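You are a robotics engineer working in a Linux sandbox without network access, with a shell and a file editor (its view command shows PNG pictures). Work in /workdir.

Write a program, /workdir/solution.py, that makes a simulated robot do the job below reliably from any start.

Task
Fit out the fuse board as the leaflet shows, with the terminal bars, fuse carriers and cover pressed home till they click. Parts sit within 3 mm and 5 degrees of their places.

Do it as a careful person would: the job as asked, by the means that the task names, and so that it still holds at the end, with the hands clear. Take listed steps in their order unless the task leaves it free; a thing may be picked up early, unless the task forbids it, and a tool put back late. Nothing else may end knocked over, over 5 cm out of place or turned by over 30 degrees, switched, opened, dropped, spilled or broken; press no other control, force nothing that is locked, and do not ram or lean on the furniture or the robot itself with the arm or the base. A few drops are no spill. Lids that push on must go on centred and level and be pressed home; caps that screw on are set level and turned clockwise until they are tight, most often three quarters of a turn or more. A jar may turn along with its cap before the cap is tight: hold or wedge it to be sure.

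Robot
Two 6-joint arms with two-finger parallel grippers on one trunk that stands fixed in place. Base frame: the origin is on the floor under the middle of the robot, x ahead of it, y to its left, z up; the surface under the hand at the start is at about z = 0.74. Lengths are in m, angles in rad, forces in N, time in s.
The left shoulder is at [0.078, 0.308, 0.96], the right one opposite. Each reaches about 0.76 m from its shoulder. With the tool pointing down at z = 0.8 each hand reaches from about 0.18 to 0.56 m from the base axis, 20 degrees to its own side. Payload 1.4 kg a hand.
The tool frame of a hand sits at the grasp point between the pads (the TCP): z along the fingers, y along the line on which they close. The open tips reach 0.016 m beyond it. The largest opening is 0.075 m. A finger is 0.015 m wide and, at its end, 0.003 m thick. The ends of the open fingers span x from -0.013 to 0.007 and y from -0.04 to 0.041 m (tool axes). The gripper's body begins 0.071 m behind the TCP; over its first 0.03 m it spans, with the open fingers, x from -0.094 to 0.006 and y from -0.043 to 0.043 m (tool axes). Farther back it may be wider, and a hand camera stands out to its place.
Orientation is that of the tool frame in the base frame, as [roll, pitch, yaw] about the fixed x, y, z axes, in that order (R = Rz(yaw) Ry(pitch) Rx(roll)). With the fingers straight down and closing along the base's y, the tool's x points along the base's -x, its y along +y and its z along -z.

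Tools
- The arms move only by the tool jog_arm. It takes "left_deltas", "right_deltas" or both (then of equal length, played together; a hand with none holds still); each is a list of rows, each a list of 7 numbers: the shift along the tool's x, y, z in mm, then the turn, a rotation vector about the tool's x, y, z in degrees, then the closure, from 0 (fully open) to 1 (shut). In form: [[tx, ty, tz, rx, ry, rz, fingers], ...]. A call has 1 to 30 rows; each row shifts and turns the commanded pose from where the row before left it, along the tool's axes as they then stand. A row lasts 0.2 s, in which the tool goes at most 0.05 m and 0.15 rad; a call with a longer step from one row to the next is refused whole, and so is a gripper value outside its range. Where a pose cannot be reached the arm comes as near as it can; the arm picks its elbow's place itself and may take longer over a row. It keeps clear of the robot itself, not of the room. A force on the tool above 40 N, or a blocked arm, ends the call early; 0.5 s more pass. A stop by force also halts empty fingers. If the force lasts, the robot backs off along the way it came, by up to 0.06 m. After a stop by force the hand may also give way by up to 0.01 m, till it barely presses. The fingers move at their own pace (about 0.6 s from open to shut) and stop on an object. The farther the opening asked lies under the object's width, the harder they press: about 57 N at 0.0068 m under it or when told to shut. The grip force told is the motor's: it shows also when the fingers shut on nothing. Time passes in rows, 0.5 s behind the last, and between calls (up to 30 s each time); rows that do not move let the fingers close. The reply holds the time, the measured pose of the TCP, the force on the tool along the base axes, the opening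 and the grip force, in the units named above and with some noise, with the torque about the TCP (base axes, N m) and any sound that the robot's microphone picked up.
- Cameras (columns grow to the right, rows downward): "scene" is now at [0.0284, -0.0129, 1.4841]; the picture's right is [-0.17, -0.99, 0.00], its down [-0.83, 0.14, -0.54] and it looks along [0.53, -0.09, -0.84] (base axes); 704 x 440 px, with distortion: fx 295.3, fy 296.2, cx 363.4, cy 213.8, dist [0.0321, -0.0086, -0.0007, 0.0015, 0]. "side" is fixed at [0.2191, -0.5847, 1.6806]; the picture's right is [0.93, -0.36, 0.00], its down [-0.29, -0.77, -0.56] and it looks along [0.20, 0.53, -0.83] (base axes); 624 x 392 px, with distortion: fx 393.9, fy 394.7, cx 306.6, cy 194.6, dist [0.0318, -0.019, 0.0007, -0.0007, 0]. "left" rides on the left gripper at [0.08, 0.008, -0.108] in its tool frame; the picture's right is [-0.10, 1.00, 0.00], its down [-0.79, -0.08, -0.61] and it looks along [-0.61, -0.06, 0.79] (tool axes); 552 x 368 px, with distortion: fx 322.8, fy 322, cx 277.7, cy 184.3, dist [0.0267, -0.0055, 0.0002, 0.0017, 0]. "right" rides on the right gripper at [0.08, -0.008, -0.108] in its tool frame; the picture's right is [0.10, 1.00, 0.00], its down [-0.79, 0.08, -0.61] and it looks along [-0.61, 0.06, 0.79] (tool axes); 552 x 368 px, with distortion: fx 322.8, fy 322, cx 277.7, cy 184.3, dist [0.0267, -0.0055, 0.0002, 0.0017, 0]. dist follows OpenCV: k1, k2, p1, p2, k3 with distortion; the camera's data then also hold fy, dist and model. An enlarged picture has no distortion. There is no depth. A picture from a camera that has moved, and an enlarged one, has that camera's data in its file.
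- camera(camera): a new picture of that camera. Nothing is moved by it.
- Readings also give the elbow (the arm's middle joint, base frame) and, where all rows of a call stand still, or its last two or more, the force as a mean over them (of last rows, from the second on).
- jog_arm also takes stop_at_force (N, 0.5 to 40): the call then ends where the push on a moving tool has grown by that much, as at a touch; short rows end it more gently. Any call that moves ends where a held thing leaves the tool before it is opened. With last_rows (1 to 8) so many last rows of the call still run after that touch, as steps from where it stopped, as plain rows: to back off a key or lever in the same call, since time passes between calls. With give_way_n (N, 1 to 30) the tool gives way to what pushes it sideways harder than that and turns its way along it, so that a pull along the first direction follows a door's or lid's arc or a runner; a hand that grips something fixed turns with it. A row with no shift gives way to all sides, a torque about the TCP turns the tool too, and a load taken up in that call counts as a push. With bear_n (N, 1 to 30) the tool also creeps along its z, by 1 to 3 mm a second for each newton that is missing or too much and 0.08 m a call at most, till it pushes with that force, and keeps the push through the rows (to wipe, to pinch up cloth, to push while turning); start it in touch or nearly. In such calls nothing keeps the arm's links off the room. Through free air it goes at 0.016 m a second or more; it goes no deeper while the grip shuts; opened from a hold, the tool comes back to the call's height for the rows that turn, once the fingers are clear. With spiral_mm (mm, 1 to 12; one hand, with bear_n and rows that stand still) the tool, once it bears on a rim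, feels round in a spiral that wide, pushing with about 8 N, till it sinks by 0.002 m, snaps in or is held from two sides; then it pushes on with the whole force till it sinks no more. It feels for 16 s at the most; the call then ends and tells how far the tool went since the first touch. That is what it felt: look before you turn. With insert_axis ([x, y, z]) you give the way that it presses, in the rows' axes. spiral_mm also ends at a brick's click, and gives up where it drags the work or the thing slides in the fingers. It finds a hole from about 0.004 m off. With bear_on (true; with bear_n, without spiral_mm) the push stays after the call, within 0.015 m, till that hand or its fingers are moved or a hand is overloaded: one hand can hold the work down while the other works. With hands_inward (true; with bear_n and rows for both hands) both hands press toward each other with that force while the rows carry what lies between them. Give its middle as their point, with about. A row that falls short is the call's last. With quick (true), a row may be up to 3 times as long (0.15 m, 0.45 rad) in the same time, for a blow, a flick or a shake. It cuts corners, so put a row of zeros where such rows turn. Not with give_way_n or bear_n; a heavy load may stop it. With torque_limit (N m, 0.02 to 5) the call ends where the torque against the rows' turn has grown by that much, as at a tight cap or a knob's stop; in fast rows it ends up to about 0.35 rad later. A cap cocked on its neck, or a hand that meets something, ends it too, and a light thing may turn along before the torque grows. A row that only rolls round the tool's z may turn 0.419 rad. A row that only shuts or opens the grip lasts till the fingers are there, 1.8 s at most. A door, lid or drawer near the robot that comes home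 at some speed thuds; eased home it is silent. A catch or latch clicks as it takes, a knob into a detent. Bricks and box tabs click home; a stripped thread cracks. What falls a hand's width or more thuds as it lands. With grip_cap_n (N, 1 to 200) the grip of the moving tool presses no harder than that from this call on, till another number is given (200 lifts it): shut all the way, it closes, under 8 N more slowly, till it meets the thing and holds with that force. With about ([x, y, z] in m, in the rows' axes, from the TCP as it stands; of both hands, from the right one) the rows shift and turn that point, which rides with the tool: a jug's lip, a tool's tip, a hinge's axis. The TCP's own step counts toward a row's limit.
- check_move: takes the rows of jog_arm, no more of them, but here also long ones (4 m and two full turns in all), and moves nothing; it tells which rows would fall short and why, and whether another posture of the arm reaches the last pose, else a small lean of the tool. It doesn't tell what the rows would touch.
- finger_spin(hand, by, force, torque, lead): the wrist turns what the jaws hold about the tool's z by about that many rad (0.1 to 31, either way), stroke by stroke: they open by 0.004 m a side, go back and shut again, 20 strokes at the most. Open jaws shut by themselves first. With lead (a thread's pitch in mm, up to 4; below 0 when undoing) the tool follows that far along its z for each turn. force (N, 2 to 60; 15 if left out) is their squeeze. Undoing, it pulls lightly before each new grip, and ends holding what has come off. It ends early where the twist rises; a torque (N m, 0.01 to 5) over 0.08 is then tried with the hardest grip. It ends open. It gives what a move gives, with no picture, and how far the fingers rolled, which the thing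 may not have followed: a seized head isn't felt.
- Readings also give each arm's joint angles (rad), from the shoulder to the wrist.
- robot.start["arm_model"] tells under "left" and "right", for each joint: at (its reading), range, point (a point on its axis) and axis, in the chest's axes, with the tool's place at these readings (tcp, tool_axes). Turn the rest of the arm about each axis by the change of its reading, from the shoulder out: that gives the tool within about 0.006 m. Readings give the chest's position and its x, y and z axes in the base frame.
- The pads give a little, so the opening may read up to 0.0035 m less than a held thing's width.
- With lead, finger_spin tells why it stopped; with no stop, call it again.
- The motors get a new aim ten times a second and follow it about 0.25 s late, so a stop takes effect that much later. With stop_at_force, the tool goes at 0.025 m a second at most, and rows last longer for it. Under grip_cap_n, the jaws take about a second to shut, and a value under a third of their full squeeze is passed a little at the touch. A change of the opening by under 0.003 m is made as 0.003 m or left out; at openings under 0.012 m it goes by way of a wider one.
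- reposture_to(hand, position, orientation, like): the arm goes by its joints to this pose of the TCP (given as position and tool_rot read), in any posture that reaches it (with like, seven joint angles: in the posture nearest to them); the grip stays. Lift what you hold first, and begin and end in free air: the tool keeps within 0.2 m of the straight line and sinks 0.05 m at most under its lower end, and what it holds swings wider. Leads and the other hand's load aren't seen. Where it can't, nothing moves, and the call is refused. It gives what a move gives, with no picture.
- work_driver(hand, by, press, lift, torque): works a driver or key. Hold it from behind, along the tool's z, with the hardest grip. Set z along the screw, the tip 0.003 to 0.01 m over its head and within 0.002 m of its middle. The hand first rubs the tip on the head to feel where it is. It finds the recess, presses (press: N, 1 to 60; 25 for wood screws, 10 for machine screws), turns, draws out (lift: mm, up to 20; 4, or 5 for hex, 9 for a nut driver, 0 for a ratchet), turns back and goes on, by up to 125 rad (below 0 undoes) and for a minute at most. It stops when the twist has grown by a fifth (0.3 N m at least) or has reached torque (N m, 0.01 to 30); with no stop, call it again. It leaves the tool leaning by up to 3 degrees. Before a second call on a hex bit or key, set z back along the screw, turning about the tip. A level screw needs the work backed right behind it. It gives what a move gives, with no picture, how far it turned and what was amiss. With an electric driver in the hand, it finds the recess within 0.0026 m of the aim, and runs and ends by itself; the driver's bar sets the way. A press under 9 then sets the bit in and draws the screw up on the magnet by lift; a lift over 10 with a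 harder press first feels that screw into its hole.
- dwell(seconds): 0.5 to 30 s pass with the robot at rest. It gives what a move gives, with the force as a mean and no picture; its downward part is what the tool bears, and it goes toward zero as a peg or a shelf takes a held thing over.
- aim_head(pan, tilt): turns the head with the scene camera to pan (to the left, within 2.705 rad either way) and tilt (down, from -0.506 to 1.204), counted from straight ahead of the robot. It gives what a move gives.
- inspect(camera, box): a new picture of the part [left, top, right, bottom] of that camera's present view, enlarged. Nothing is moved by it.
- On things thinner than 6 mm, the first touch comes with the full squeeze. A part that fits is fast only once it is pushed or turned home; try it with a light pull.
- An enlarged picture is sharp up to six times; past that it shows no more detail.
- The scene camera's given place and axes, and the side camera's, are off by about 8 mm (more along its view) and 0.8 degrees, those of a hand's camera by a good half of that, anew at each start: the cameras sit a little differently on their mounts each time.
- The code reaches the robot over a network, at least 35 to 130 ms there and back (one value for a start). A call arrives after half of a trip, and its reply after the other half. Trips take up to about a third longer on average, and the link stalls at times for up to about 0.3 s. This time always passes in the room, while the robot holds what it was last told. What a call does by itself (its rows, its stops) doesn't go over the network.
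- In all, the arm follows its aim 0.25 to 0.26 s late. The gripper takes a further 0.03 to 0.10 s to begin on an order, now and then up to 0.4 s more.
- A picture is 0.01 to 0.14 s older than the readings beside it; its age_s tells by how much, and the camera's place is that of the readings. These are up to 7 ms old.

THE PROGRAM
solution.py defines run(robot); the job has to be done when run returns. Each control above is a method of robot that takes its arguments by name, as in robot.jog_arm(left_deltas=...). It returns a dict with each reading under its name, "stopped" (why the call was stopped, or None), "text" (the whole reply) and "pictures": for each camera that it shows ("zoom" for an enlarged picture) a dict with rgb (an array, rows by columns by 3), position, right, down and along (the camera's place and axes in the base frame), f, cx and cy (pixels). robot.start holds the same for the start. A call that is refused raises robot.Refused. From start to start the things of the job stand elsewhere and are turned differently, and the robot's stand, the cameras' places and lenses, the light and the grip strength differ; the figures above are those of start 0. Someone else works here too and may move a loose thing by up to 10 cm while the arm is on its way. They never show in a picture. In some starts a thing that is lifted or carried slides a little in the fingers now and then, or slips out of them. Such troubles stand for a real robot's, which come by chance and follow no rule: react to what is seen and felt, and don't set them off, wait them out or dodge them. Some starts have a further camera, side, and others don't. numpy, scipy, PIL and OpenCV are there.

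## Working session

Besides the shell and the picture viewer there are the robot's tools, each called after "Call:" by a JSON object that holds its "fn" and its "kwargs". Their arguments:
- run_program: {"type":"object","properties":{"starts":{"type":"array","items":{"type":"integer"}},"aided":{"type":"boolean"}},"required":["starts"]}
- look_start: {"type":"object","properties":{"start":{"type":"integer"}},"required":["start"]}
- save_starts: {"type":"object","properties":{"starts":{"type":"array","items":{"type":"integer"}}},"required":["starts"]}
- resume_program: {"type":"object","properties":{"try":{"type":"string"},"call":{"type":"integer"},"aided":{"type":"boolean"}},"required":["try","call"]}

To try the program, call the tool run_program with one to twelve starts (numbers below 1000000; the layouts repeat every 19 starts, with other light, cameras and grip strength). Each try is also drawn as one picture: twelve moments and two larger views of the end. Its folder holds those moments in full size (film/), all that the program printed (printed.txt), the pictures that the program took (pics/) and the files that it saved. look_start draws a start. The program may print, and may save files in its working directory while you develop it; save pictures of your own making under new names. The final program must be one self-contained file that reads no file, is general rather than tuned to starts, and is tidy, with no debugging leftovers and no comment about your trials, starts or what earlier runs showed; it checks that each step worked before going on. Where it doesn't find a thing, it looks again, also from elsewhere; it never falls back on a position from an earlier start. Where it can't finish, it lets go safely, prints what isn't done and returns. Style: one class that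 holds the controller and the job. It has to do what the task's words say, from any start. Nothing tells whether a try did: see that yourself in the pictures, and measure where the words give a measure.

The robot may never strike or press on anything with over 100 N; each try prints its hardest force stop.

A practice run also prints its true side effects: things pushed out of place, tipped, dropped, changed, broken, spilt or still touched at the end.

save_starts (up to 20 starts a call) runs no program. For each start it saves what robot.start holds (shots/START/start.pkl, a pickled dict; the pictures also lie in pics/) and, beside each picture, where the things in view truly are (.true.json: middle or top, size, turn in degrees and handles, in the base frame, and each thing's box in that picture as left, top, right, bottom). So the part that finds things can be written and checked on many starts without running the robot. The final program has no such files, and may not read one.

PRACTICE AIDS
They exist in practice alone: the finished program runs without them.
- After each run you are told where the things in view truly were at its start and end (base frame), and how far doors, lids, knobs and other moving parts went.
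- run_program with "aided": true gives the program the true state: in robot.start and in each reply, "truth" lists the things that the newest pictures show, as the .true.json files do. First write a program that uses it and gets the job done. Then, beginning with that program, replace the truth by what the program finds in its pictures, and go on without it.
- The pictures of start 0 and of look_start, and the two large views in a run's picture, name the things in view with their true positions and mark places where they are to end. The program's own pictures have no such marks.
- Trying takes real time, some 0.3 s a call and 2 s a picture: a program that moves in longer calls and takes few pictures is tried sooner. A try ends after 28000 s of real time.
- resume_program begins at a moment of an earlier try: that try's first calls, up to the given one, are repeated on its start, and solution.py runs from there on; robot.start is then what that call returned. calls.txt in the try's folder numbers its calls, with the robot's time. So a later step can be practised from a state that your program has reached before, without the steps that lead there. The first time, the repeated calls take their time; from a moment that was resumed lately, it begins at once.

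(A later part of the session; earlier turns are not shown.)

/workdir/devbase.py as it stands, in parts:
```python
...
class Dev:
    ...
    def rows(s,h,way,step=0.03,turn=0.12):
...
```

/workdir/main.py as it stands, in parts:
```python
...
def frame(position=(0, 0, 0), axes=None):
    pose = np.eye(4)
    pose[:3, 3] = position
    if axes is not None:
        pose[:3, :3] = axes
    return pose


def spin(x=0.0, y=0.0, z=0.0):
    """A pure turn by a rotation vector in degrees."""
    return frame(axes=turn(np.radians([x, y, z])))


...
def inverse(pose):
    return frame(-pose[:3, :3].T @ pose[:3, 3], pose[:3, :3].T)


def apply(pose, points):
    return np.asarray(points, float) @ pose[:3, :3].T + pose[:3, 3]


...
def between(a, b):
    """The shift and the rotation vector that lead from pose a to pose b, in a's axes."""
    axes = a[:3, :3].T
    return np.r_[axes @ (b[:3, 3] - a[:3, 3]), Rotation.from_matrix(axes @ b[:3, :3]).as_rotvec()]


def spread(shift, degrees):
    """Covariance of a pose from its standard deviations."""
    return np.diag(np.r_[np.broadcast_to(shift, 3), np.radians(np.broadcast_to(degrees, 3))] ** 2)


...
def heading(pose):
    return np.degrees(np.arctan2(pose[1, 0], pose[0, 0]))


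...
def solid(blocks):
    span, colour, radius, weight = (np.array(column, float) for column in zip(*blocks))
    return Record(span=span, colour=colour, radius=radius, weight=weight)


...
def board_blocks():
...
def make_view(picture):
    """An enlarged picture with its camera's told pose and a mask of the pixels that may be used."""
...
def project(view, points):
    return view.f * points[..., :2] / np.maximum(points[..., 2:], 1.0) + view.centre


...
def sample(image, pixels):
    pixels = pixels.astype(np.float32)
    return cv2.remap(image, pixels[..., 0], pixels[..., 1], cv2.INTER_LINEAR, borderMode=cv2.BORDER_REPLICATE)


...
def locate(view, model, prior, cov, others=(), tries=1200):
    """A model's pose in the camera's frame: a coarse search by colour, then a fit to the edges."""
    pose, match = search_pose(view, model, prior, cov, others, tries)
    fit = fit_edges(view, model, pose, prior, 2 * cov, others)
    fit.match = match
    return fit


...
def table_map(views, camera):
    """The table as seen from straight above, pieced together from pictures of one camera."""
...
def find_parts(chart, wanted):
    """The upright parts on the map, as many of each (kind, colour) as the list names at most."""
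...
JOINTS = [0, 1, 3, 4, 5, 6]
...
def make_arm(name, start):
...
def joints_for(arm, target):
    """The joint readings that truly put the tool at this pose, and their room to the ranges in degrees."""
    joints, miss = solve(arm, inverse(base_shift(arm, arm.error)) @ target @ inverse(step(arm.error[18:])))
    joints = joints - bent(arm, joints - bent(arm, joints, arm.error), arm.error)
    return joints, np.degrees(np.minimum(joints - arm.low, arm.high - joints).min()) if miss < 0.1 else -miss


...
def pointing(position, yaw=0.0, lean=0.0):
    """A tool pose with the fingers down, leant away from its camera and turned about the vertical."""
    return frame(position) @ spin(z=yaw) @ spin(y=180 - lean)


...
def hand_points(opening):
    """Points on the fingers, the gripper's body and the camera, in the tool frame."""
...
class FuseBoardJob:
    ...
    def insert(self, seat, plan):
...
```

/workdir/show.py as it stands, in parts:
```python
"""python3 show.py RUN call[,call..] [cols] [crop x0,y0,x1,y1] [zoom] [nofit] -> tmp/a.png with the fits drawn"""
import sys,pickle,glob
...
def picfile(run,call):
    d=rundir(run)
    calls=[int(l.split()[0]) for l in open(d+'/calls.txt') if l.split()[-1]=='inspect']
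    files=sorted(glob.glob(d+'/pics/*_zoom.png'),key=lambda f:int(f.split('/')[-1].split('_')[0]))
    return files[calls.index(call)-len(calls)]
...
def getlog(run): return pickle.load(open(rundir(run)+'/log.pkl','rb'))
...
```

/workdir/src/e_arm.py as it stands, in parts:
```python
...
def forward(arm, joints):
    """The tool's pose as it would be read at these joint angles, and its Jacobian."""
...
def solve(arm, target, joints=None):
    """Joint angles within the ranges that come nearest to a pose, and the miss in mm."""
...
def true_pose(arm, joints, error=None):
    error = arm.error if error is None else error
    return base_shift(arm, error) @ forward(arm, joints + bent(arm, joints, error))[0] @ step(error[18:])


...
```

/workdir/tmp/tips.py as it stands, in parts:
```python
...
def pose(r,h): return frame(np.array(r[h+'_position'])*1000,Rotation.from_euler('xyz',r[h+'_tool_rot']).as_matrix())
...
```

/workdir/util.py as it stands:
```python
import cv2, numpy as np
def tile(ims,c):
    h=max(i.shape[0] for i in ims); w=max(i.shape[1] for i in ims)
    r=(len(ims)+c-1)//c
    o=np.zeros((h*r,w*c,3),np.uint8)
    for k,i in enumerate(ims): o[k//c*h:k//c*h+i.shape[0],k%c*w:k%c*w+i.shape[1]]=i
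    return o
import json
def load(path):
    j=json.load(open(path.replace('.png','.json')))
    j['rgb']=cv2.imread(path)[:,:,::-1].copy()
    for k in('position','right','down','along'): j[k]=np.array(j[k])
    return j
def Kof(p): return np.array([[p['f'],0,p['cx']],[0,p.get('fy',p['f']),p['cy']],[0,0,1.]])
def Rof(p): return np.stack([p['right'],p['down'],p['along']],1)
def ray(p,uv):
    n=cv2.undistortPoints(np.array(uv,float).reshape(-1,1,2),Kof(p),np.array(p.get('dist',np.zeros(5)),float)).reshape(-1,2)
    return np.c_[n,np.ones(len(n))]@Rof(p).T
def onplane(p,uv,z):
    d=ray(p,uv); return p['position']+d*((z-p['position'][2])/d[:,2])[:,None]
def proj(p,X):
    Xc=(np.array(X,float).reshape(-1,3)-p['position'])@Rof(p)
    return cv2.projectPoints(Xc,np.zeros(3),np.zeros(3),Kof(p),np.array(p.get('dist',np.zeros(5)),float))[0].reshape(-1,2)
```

```bash
cd /workdir
ls shots shots/0 shots/0/pics tmp | tr '\n' ' '; cat tmp/surv.py; cat shots/0/pics/000_scene.json
```

```text
shots: 0 1 10 100 11 12 13 14 15 16 17 18 19 2 20 3 38 39 4 5 6 7 8 9  shots/0: pics start.pkl  shots/0/pics: 000_left.json 000_left.png 000_left.true.json 000_right.json 000_right.png 000_right.true.json 000_scene.json 000_scene.png 000_scene.true.json 000_side.json 000_side.png 000_side.true.json  tmp: G.pkl a.png b.png boards.pkl bundle0.py bundle1.py bundle2.py c13.py c14.py c15.py fr.py geo.py lay.py reg.py s1.py surv.py t.py tips.py tr.py tri.py views.pkl import sys; sys.path.insert(0,'/workdir')
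from main import *
from util import load,tile
import glob,json,time
np.set_printoptions(precision=1,suppress=True,linewidth=200)
for s in map(int,sys.argv[1:]):
    fs=sorted(glob.glob(f'runs/011_start{s}/pics/*zoom.png')); V=[make_view(load(f)) for f in fs[2:]]
    t=time.time(); B=find_board(V[0]); t1=time.time()-t
    fit=locate(V[2],solid(board_blocks()),inverse(V[0].told)@B,spread(8,1.5)); B=V[0].told@fit.pose
    B=frame((*B[:2,3],TABLE_Z))@spin(z=heading(B)); cam=B@inverse(fit.pose)
    print(s,B[:2,3],round(heading(B),1),round(fit.match,2),round(fit.quality,2),round(t1,1))
    t=time.time(); ch=table_map(V[1:],cam); th=find_parts(ch,[(k.kind,k.colour) for k in seats()]); print('time',round(time.time()-t,1),len(th))
    tr=json.load(open(f'shots/{s}/pics/000_scene.true.json'))['things']; true=frame((540,0,740))@spin(z=-90)@inverse(B)
    o=[]
    for k in sorted(ch.found,key=lambda k:-k.score)[:23]:
        P=true@k.pose; c=[(np.linalg.norm(np.array(x['centre'][:2])*1000-P[:2,3]),x) for x in tr if x['name']==f'{k.colour} fuse {k.kind}']
        d,x=min(c,key=lambda c:c[0]) if c else (0,None)
        o.append(f"{'*' if any(k is j for j in th) else ' '}{k.colour[:3]} {k.kind[:3]} {k.info} "+(f"{d:.0f}mm {(heading(P)-x['yaw']+90)%180-90:.0f}d" if x else f'{P[:2,3]} {heading(P):.0f}'))
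    print(' |'.join(o))
{"position": [0.0284, -0.0129, 1.4841], "right": [-0.1709, -0.9853, 0.0], "down": [-0.828, 0.1436, -0.5421], "along": [0.5341, -0.0927, -0.8403], "f": 295.3, "cx": 363.4, "cy": 213.8, "fy": 296.2, "dist": [0.0321, -0.0086, -0.0007, 0.0015, 0], "model": "radial", "age_s": 0.125}
```

```bash
cd /workdir && cat > tmp/lay2.py <<'EOF'
import sys; sys.path.insert(0,'/workdir')
from main import *
from util import load,tile,Kof
import glob,json,time,pickle
np.set_printoptions(precision=0,suppress=True,linewidth=200)
out={}; ims=[]
for s in range(19):
    p=load(f'shots/{s}/pics/000_scene.png'); K=Kof(p); K2=K.copy(); K2[:2]*=2; K2[1,1]=K2[0,0]
    m=cv2.initUndistortRectifyMap(K,np.array(p['dist']),None,K2,tuple(2*np.array(p['rgb'].shape[1::-1])),cv2.CV_32FC1)
    p['rgb']=cv2.remap(p['rgb'],*m,cv2.INTER_CUBIC); p['f'],p['cx'],p['cy']=K2[0,0],K2[0,2],K2[1,2]
    v=make_view(p); B=frame((540,0,740))@spin(z=-90)
    fit=locate(v,solid(board_blocks()),inverse(v.told)@B,spread((10,10,8),(0.8,0.8,1.5))); cam=B@inverse(fit.pose)
    ch=table_map([v],cam); th=find_parts(ch,[('bar','brass')]*2+[('cover','brown')])
    out[s]=[(t.kind,t.pose) for t in th]
    print(s,round(fit.quality,2),*[f'{t.kind} {t.pose[:2,3]} {(heading(t.pose)+90)%180-90:.0f} |' for t in sorted(th,key=lambda t:t.kind)],flush=True)
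    im=np.clip(sample(v.rgb,project(v,apply(inverse(cam),ch.points))),0,255).astype(np.uint8)[40:-40,20:,::-1].transpose(1,0,2)[::-1,::-1].copy()
    cv2.putText(im,str(s),(3,14),0,.5,(255,255,255)); ims.append(cv2.resize(im,None,fx=.75,fy=.75,interpolation=cv2.INTER_AREA))
pickle.dump(out,open('tmp/lay.pkl','wb')); cv2.imwrite('tmp/a.png',tile(ims,4))
EOF
python3 tmp/lay2.py
```

```text
0 0.73 bar [ 641. -405.] -33 | bar [ 676. -193.] 3 | cover [745. 298.] -71 |
1 0.75 bar [ 781. -262.] 0 | bar [ 640. -233.] -11 | cover [652. 352.] -88 |
2 0.75 bar [ 652. -383.] 8 | bar [ 602. -287.] -7 | cover [675. 330.] 70 |
3 0.76 bar [ 595. -417.] 16 | bar [ 602. -266.] -4 | cover [729. 303.] 75 |
4 0.76 bar [ 687. -381.] -23 | bar [ 667. -201.] -28 | cover [775. 259.] 81 |
5 0.74 bar [ 676. -220.] -14 | bar [ 590. -307.] -28 | cover [665. 326.] 84 |
6 0.78 bar [ 710. -373.] 28 | bar [ 673. -149.] 6 | cover [724. 304.] -68 |
7 0.77 bar [ 759. -348.] -9 | bar [ 697. -200.] 32 | cover [638. 331.] -89 |
8 0.7 bar [ 750. -267.] -5 | bar [ 662. -253.] -1 | cover [648. 359.] 85 |
9 0.76 bar [ 723. -341.] -24 | bar [ 656. -163.] -22 | cover [689. 307.] 84 |
10 0.74 bar [ 646. -322.] -9 | bar [ 676. -180.] -15 | cover [672. 352.] 89 |
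11 0.72 cover [665. 271.] -83 |
12 0.75 bar [ 610. -420.] 12 | bar [ 571. -298.] -11 | cover [751. 307.] 84 |
13 0.73 bar [ 603. -252.] 3 | bar [ 588. -393.] -23 | cover [697. 308.] 86 |
14 0.8 bar [ 659. -400.] 12 | bar [ 660. -239.] -0 | cover [719. 275.] 66 |
15 0.76 bar [ 681. -394.] 23 | bar [ 571. -284.] 7 | cover [709. 307.] 73 |
16 0.4 bar [ 720. -252.] 31 | bar [ 752. -355.] -14 | cover [359.  96.] -13 |
17 0.66 bar [ 711. -359.] 26 | bar [ 670. -257.] -17 | cover [677. 345.] -81 |
18 0.7 bar [ 711. -342.] 13 | bar [ 689. -169.] -23 | cover [658. 345.] -86 |
```

View /workdir/tmp/a.png

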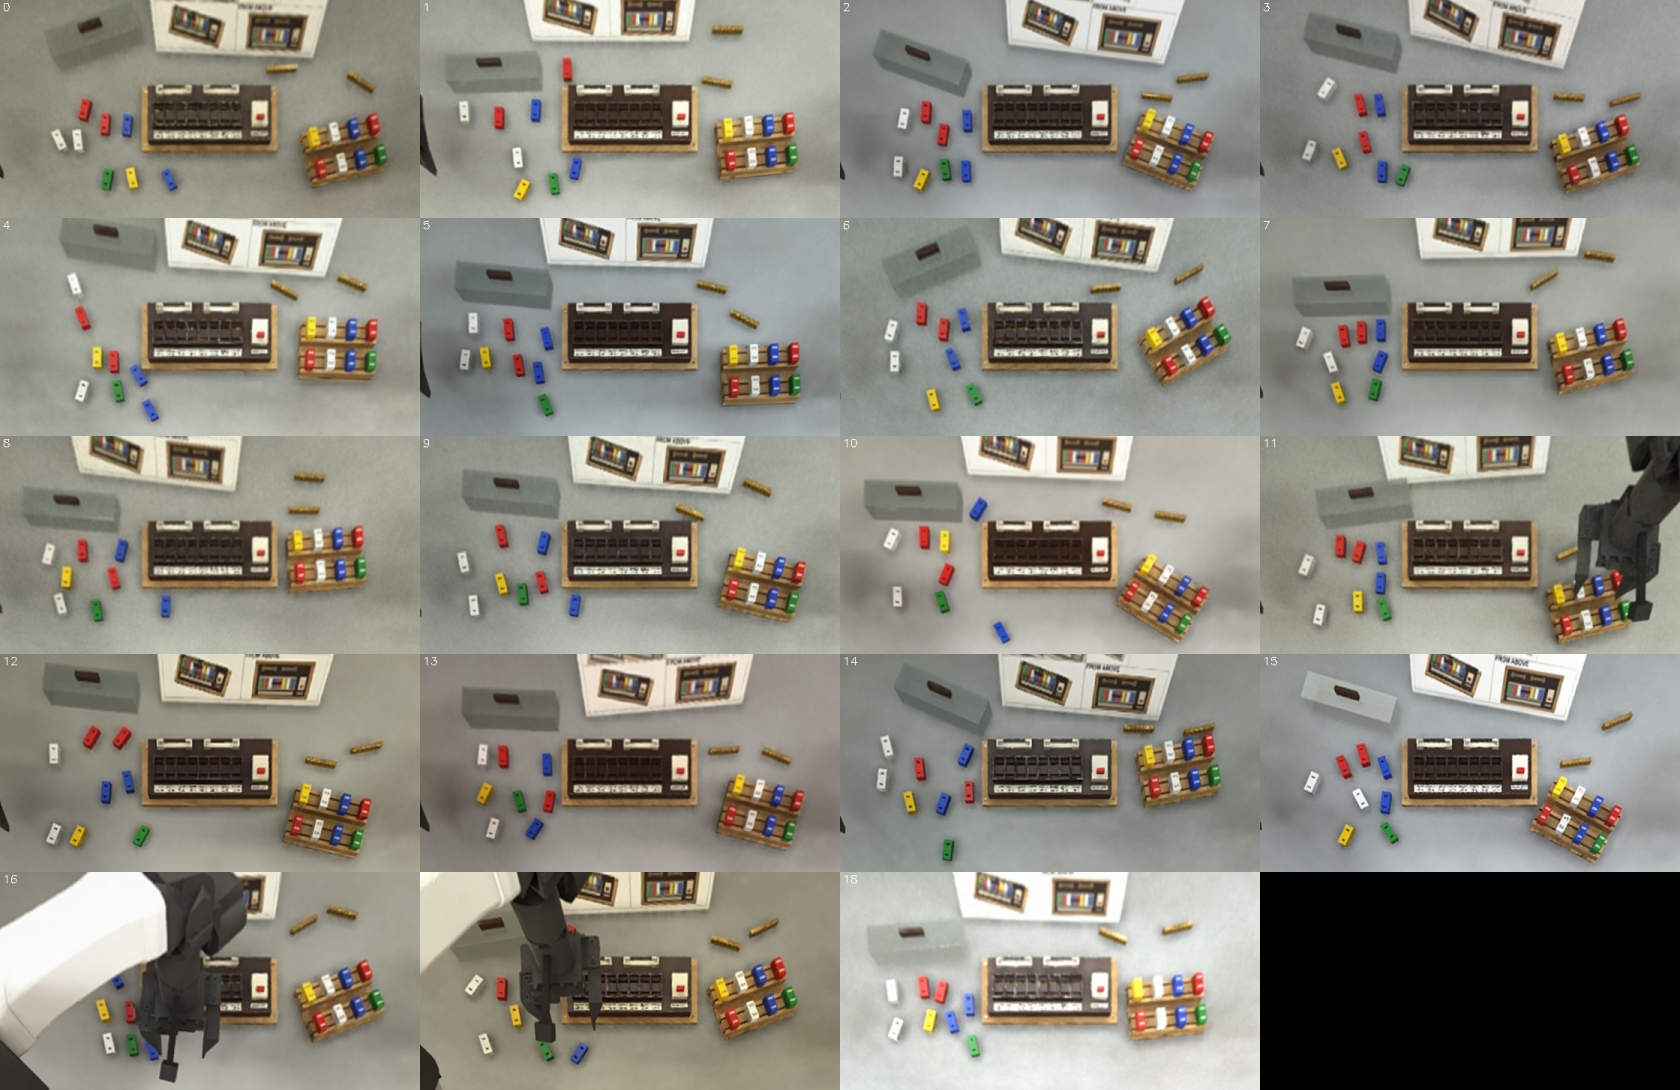

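```bash
cd /workdir && cat > tmp/reach.py <<'EOF'
import sys; sys.path.insert(0,'/workdir')
from main import *
import pickle
np.set_printoptions(precision=0,suppress=True,linewidth=200)
st=pickle.load(open('shots/0/start.pkl','rb')); arm=make_arm('right',st)
print(arm.points,np.degrees(arm.low),np.degrees(arm.high))
for name in ('left','right'):
  print(name,[np.round(pickle.load(open(f'shots/{s}/start.pkl','rb'))['chest position'],3).tolist() for s in (1,2,3,100)])
for roll in (0,30,60,90,-90,180):
  o=[]
  for lean in (30,40,45,50,55,60,65,70,75):
    best=None
    for x in range(600,860,3):
        T=pointing((0,0,0),0,lean)@spin(z=roll); T=frame(np.array([x,-300,743])-apply(T,(6,0,15.5)))@T
        q,room=joints_for(arm,T)
        if room>5: best=(x,q,T)
    if best: 
        p=apply(best[2],hand_points(0)); o.append(f'{lean}:{best[0]} ({p[p[:,0]<best[0]-40][:,2].min()-740:.0f})')
  print(roll,*o)
EOF
python3 tmp/reach.py
```

```text
[[  60. -300.  919.]
 [  75. -313.  960.]
 [  86. -323. 1224.]
 [ 275. -488. 1248.]
 [ 305. -515. 1174.]
 [ 276. -490. 1138.]] [-148.  -88.   14.  -88.    2. -118.] [173. 118. 175.  88. 178. 118.]
left [[0.0, 0.0, 0.96], [0.0, -0.0, 0.96], [0.0, -0.0, 0.96], [0.0, 0.0, 0.96]]
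right [[0.0, 0.0, 0.96], [0.0, -0.0, 0.96], [0.0, -0.0, 0.96], [0.0, 0.0, 0.96]]
0 30:678 (46) 40:720 (22) 45:741 (10) 50:759 (-2) 55:774 (-15) 60:789 (-27) 65:801 (-38) 70:810 (-50) 75:819 (-61)
30 30:684 (45) 40:726 (22) 45:744 (9) 50:762 (-3) 55:777 (-15) 60:792 (-27) 65:801 (-39) 70:813 (-50) 75:819 (-61)
60 30:699 (46) 40:738 (32) 45:756 (27) 50:771 (16) 55:786 (5) 60:798 (-5) 65:807 (-16) 70:813 (-27) 75:816 (-37)
90 30:720 (45) 40:756 (31) 45:771 (27) 50:786 (23) 55:798 (17) 60:807 (9) 65:813 (1) 70:816 (-8) 75:816 (-16)
-90 30:720 (45) 40:756 (31) 45:771 (27) 50:786 (23) 55:798 (17) 60:807 (9) 65:813 (1) 70:816 (-8) 75:816 (-16)
180
```

```bash
cd /workdir && cat > tmp/bl.py <<'EOF'
import sys; sys.path.insert(0,'/workdir')
from show import *
np.set_printoptions(precision=2,suppress=True,linewidth=200,formatter={'float':lambda x:f'{x:6.2f}'})
L=getlog('012'); S=pickle.loads(L.states[max(L.states)])
pose=lambda r,h:frame(np.array(r[h+'_position'])*1000,Rotation.from_euler('xyz',r[h+'_tool_rot']).as_matrix())
for arm,(a,b) in ((S['arms'][0],(55,135)),(S['arms'][1],(158,194))):
    h=arm.name; hist=[]
    calls={n:r for n,name,k,r in L.calls}
    for n in range(a,b):
        if n in calls: r=calls[n]; q=solve(arm,pose(r,h),np.array(r[h+'_joint angles'])[JOINTS])[0]; hist.append(np.degrees(q))
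        for f in L.fits:
            if f['call']==n and len(f['model'].span)>10:
                seen=S['board']@inverse(f['fit'].pose)@arm.eye; T=true_pose(arm,q)
                p=load(picfile('012',n))
                H=np.array(hist[-4:])
                print(n,between(T,seen)*[1,1,1,57.3,57.3,57.3],'dJ1',np.diff(H[:,0]),'dJ5',np.diff(H[:,4]),'age',p['age_s'],np.array(r[h+'_ft_force']))
EOF
python3 tmp/bl.py
```

```text
59 [ -0.28   0.82  -0.28   0.14  -0.01  -0.03] dJ1 [ 14.80   0.09] dJ5 [  3.62   0.63] age 0.107 [-11.60   4.50  -0.80]
67 [  0.25  -0.12   0.27   0.01   0.02  -0.01] dJ1 [ -0.02   0.12  -0.21] dJ5 [  0.01   0.05   0.01] age 0.106 [  8.10  -2.20   0.20]
75 [  0.42  -1.21  -0.04  -0.02  -0.02   0.11] dJ1 [ -0.14   0.16  -0.24] dJ5 [ -0.33   0.15  -0.08] age 0.114 [ -1.50   0.50  -0.70]
87 [ -0.10  -0.64   0.01  -0.09   0.00   0.01] dJ1 [  0.00   0.03  -0.04] dJ5 [  0.00   0.04  -0.24] age 0.116 [ -1.30   0.70  -1.00]
114 [ -0.58   1.04  -0.19   0.01  -0.07  -0.06] dJ1 [ -0.03   0.04   0.13] dJ5 [  0.01   0.88  -0.02] age 0.094 [ -6.40   2.90  -0.80]
122 [ -0.39   0.96   0.09   0.01  -0.02  -0.16] dJ1 [  0.04   0.08  -0.03] dJ5 [ -0.01   0.23  -0.02] age 0.103 [ -2.30   1.70  -0.40]
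134 [  0.52  -0.87   0.15  -0.04   0.03   0.03] dJ1 [  0.01   0.10  -0.27] dJ5 [ -0.06   0.20  -0.19] age 0.111 [-12.30   5.40  -0.30]
162 [  0.57   0.38   0.58   0.27   0.17  -0.06] dJ1 [-25.34  -0.38   0.06] dJ5 [ -0.01  -0.01   0.03] age 0.1 [  0.50   0.60  -0.60]
170 [  0.43   0.85   0.52   0.14   0.09  -0.03] dJ1 [ -0.04   0.05  -0.05] dJ5 [  0.09  -0.04   0.03] age 0.116 [ -8.50  -4.20  -1.70]
177 [  0.15  -1.22   1.07   0.26   0.20   0.18] dJ1 [ -0.04   0.21  -0.00] dJ5 [  0.03   0.45  -0.09] age 0.128 [  9.40   5.00  -0.20]
185 [  0.06  -0.81   0.69   0.25   0.11   0.08] dJ1 [  0.01   0.00  -0.07] dJ5 [ -0.18   0.00  -0.02] age 0.12 [ -2.30  -1.00  -1.80]
193 [  0.49   0.86   0.23   0.21   0.12  -0.04] dJ1 [  0.01   0.01  -0.00] dJ5 [  0.06   0.05   0.00] age 0.105 [  3.60   2.70   2.80]
```

```bash
cd /workdir
python3 - <<'EOF'
from show import *
a=cv2.imread(picfile('012',10)); b=cv2.imread('shots/0/pics/000_side.png')
a=cv2.resize(a[40:260,220:480],None,fx=3,fy=3,interpolation=cv2.INTER_CUBIC); b=cv2.resize(b,None,fx=1.6,fy=1.6,interpolation=cv2.INTER_CUBIC)
cv2.imwrite('tmp/a.png',np.hstack([a[:627],b[:627]]))
EOF
```

```text
(no output)
```

View /workdir/tmp/a.png

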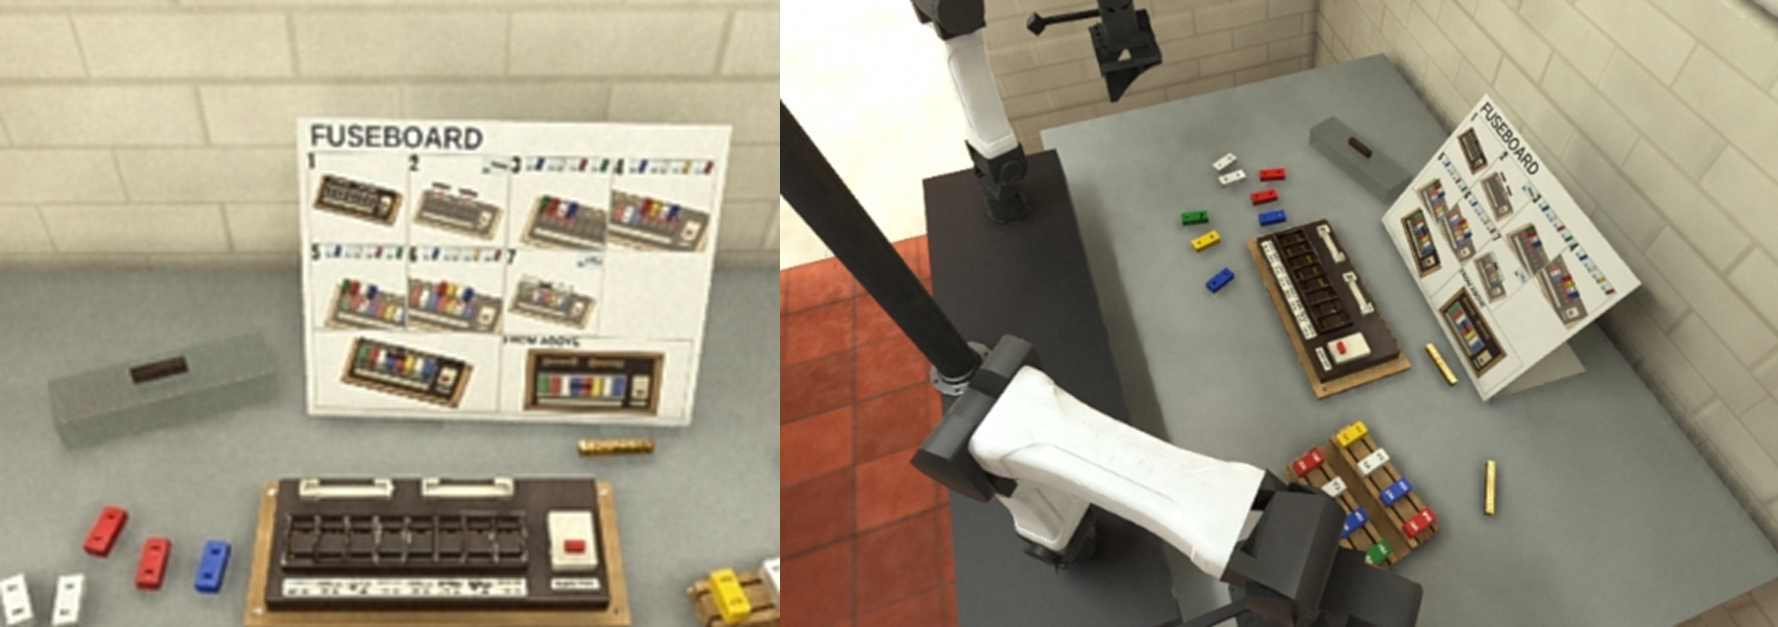

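```bash
cd /workdir && python3 - <<'EOF'
from show import *
from util import ray
np.set_printoptions(precision=0,suppress=True)
A=load(picfile('012',10)); B=load('shots/0/pics/000_side.png')
pa=np.array([(298,117),(732,125),(690,425),(308,415)])/3+(220,40)-.33; pb=(np.array([(1486,94),(1641,285),(1486,400),(1382,218)])-(780,0))/1.6
for u,v in zip(ray(A,pa),ray(B,pb)):
    t=np.linalg.lstsq(np.c_[u,-v],B['position']-A['position'],rcond=None)[0]
    print((A['position']+t[0]*u)*1000,(B['position']+t[1]*v)*1000)
EOF
```

```text
[884. 133. 993.] [886. 135. 998.]
[ 858. -291. 1000.] [ 860. -289. 1002.]
[ 702. -284.  741.] [ 712. -279.  747.]
[728. 140. 728.] [738. 146. 738.]
```

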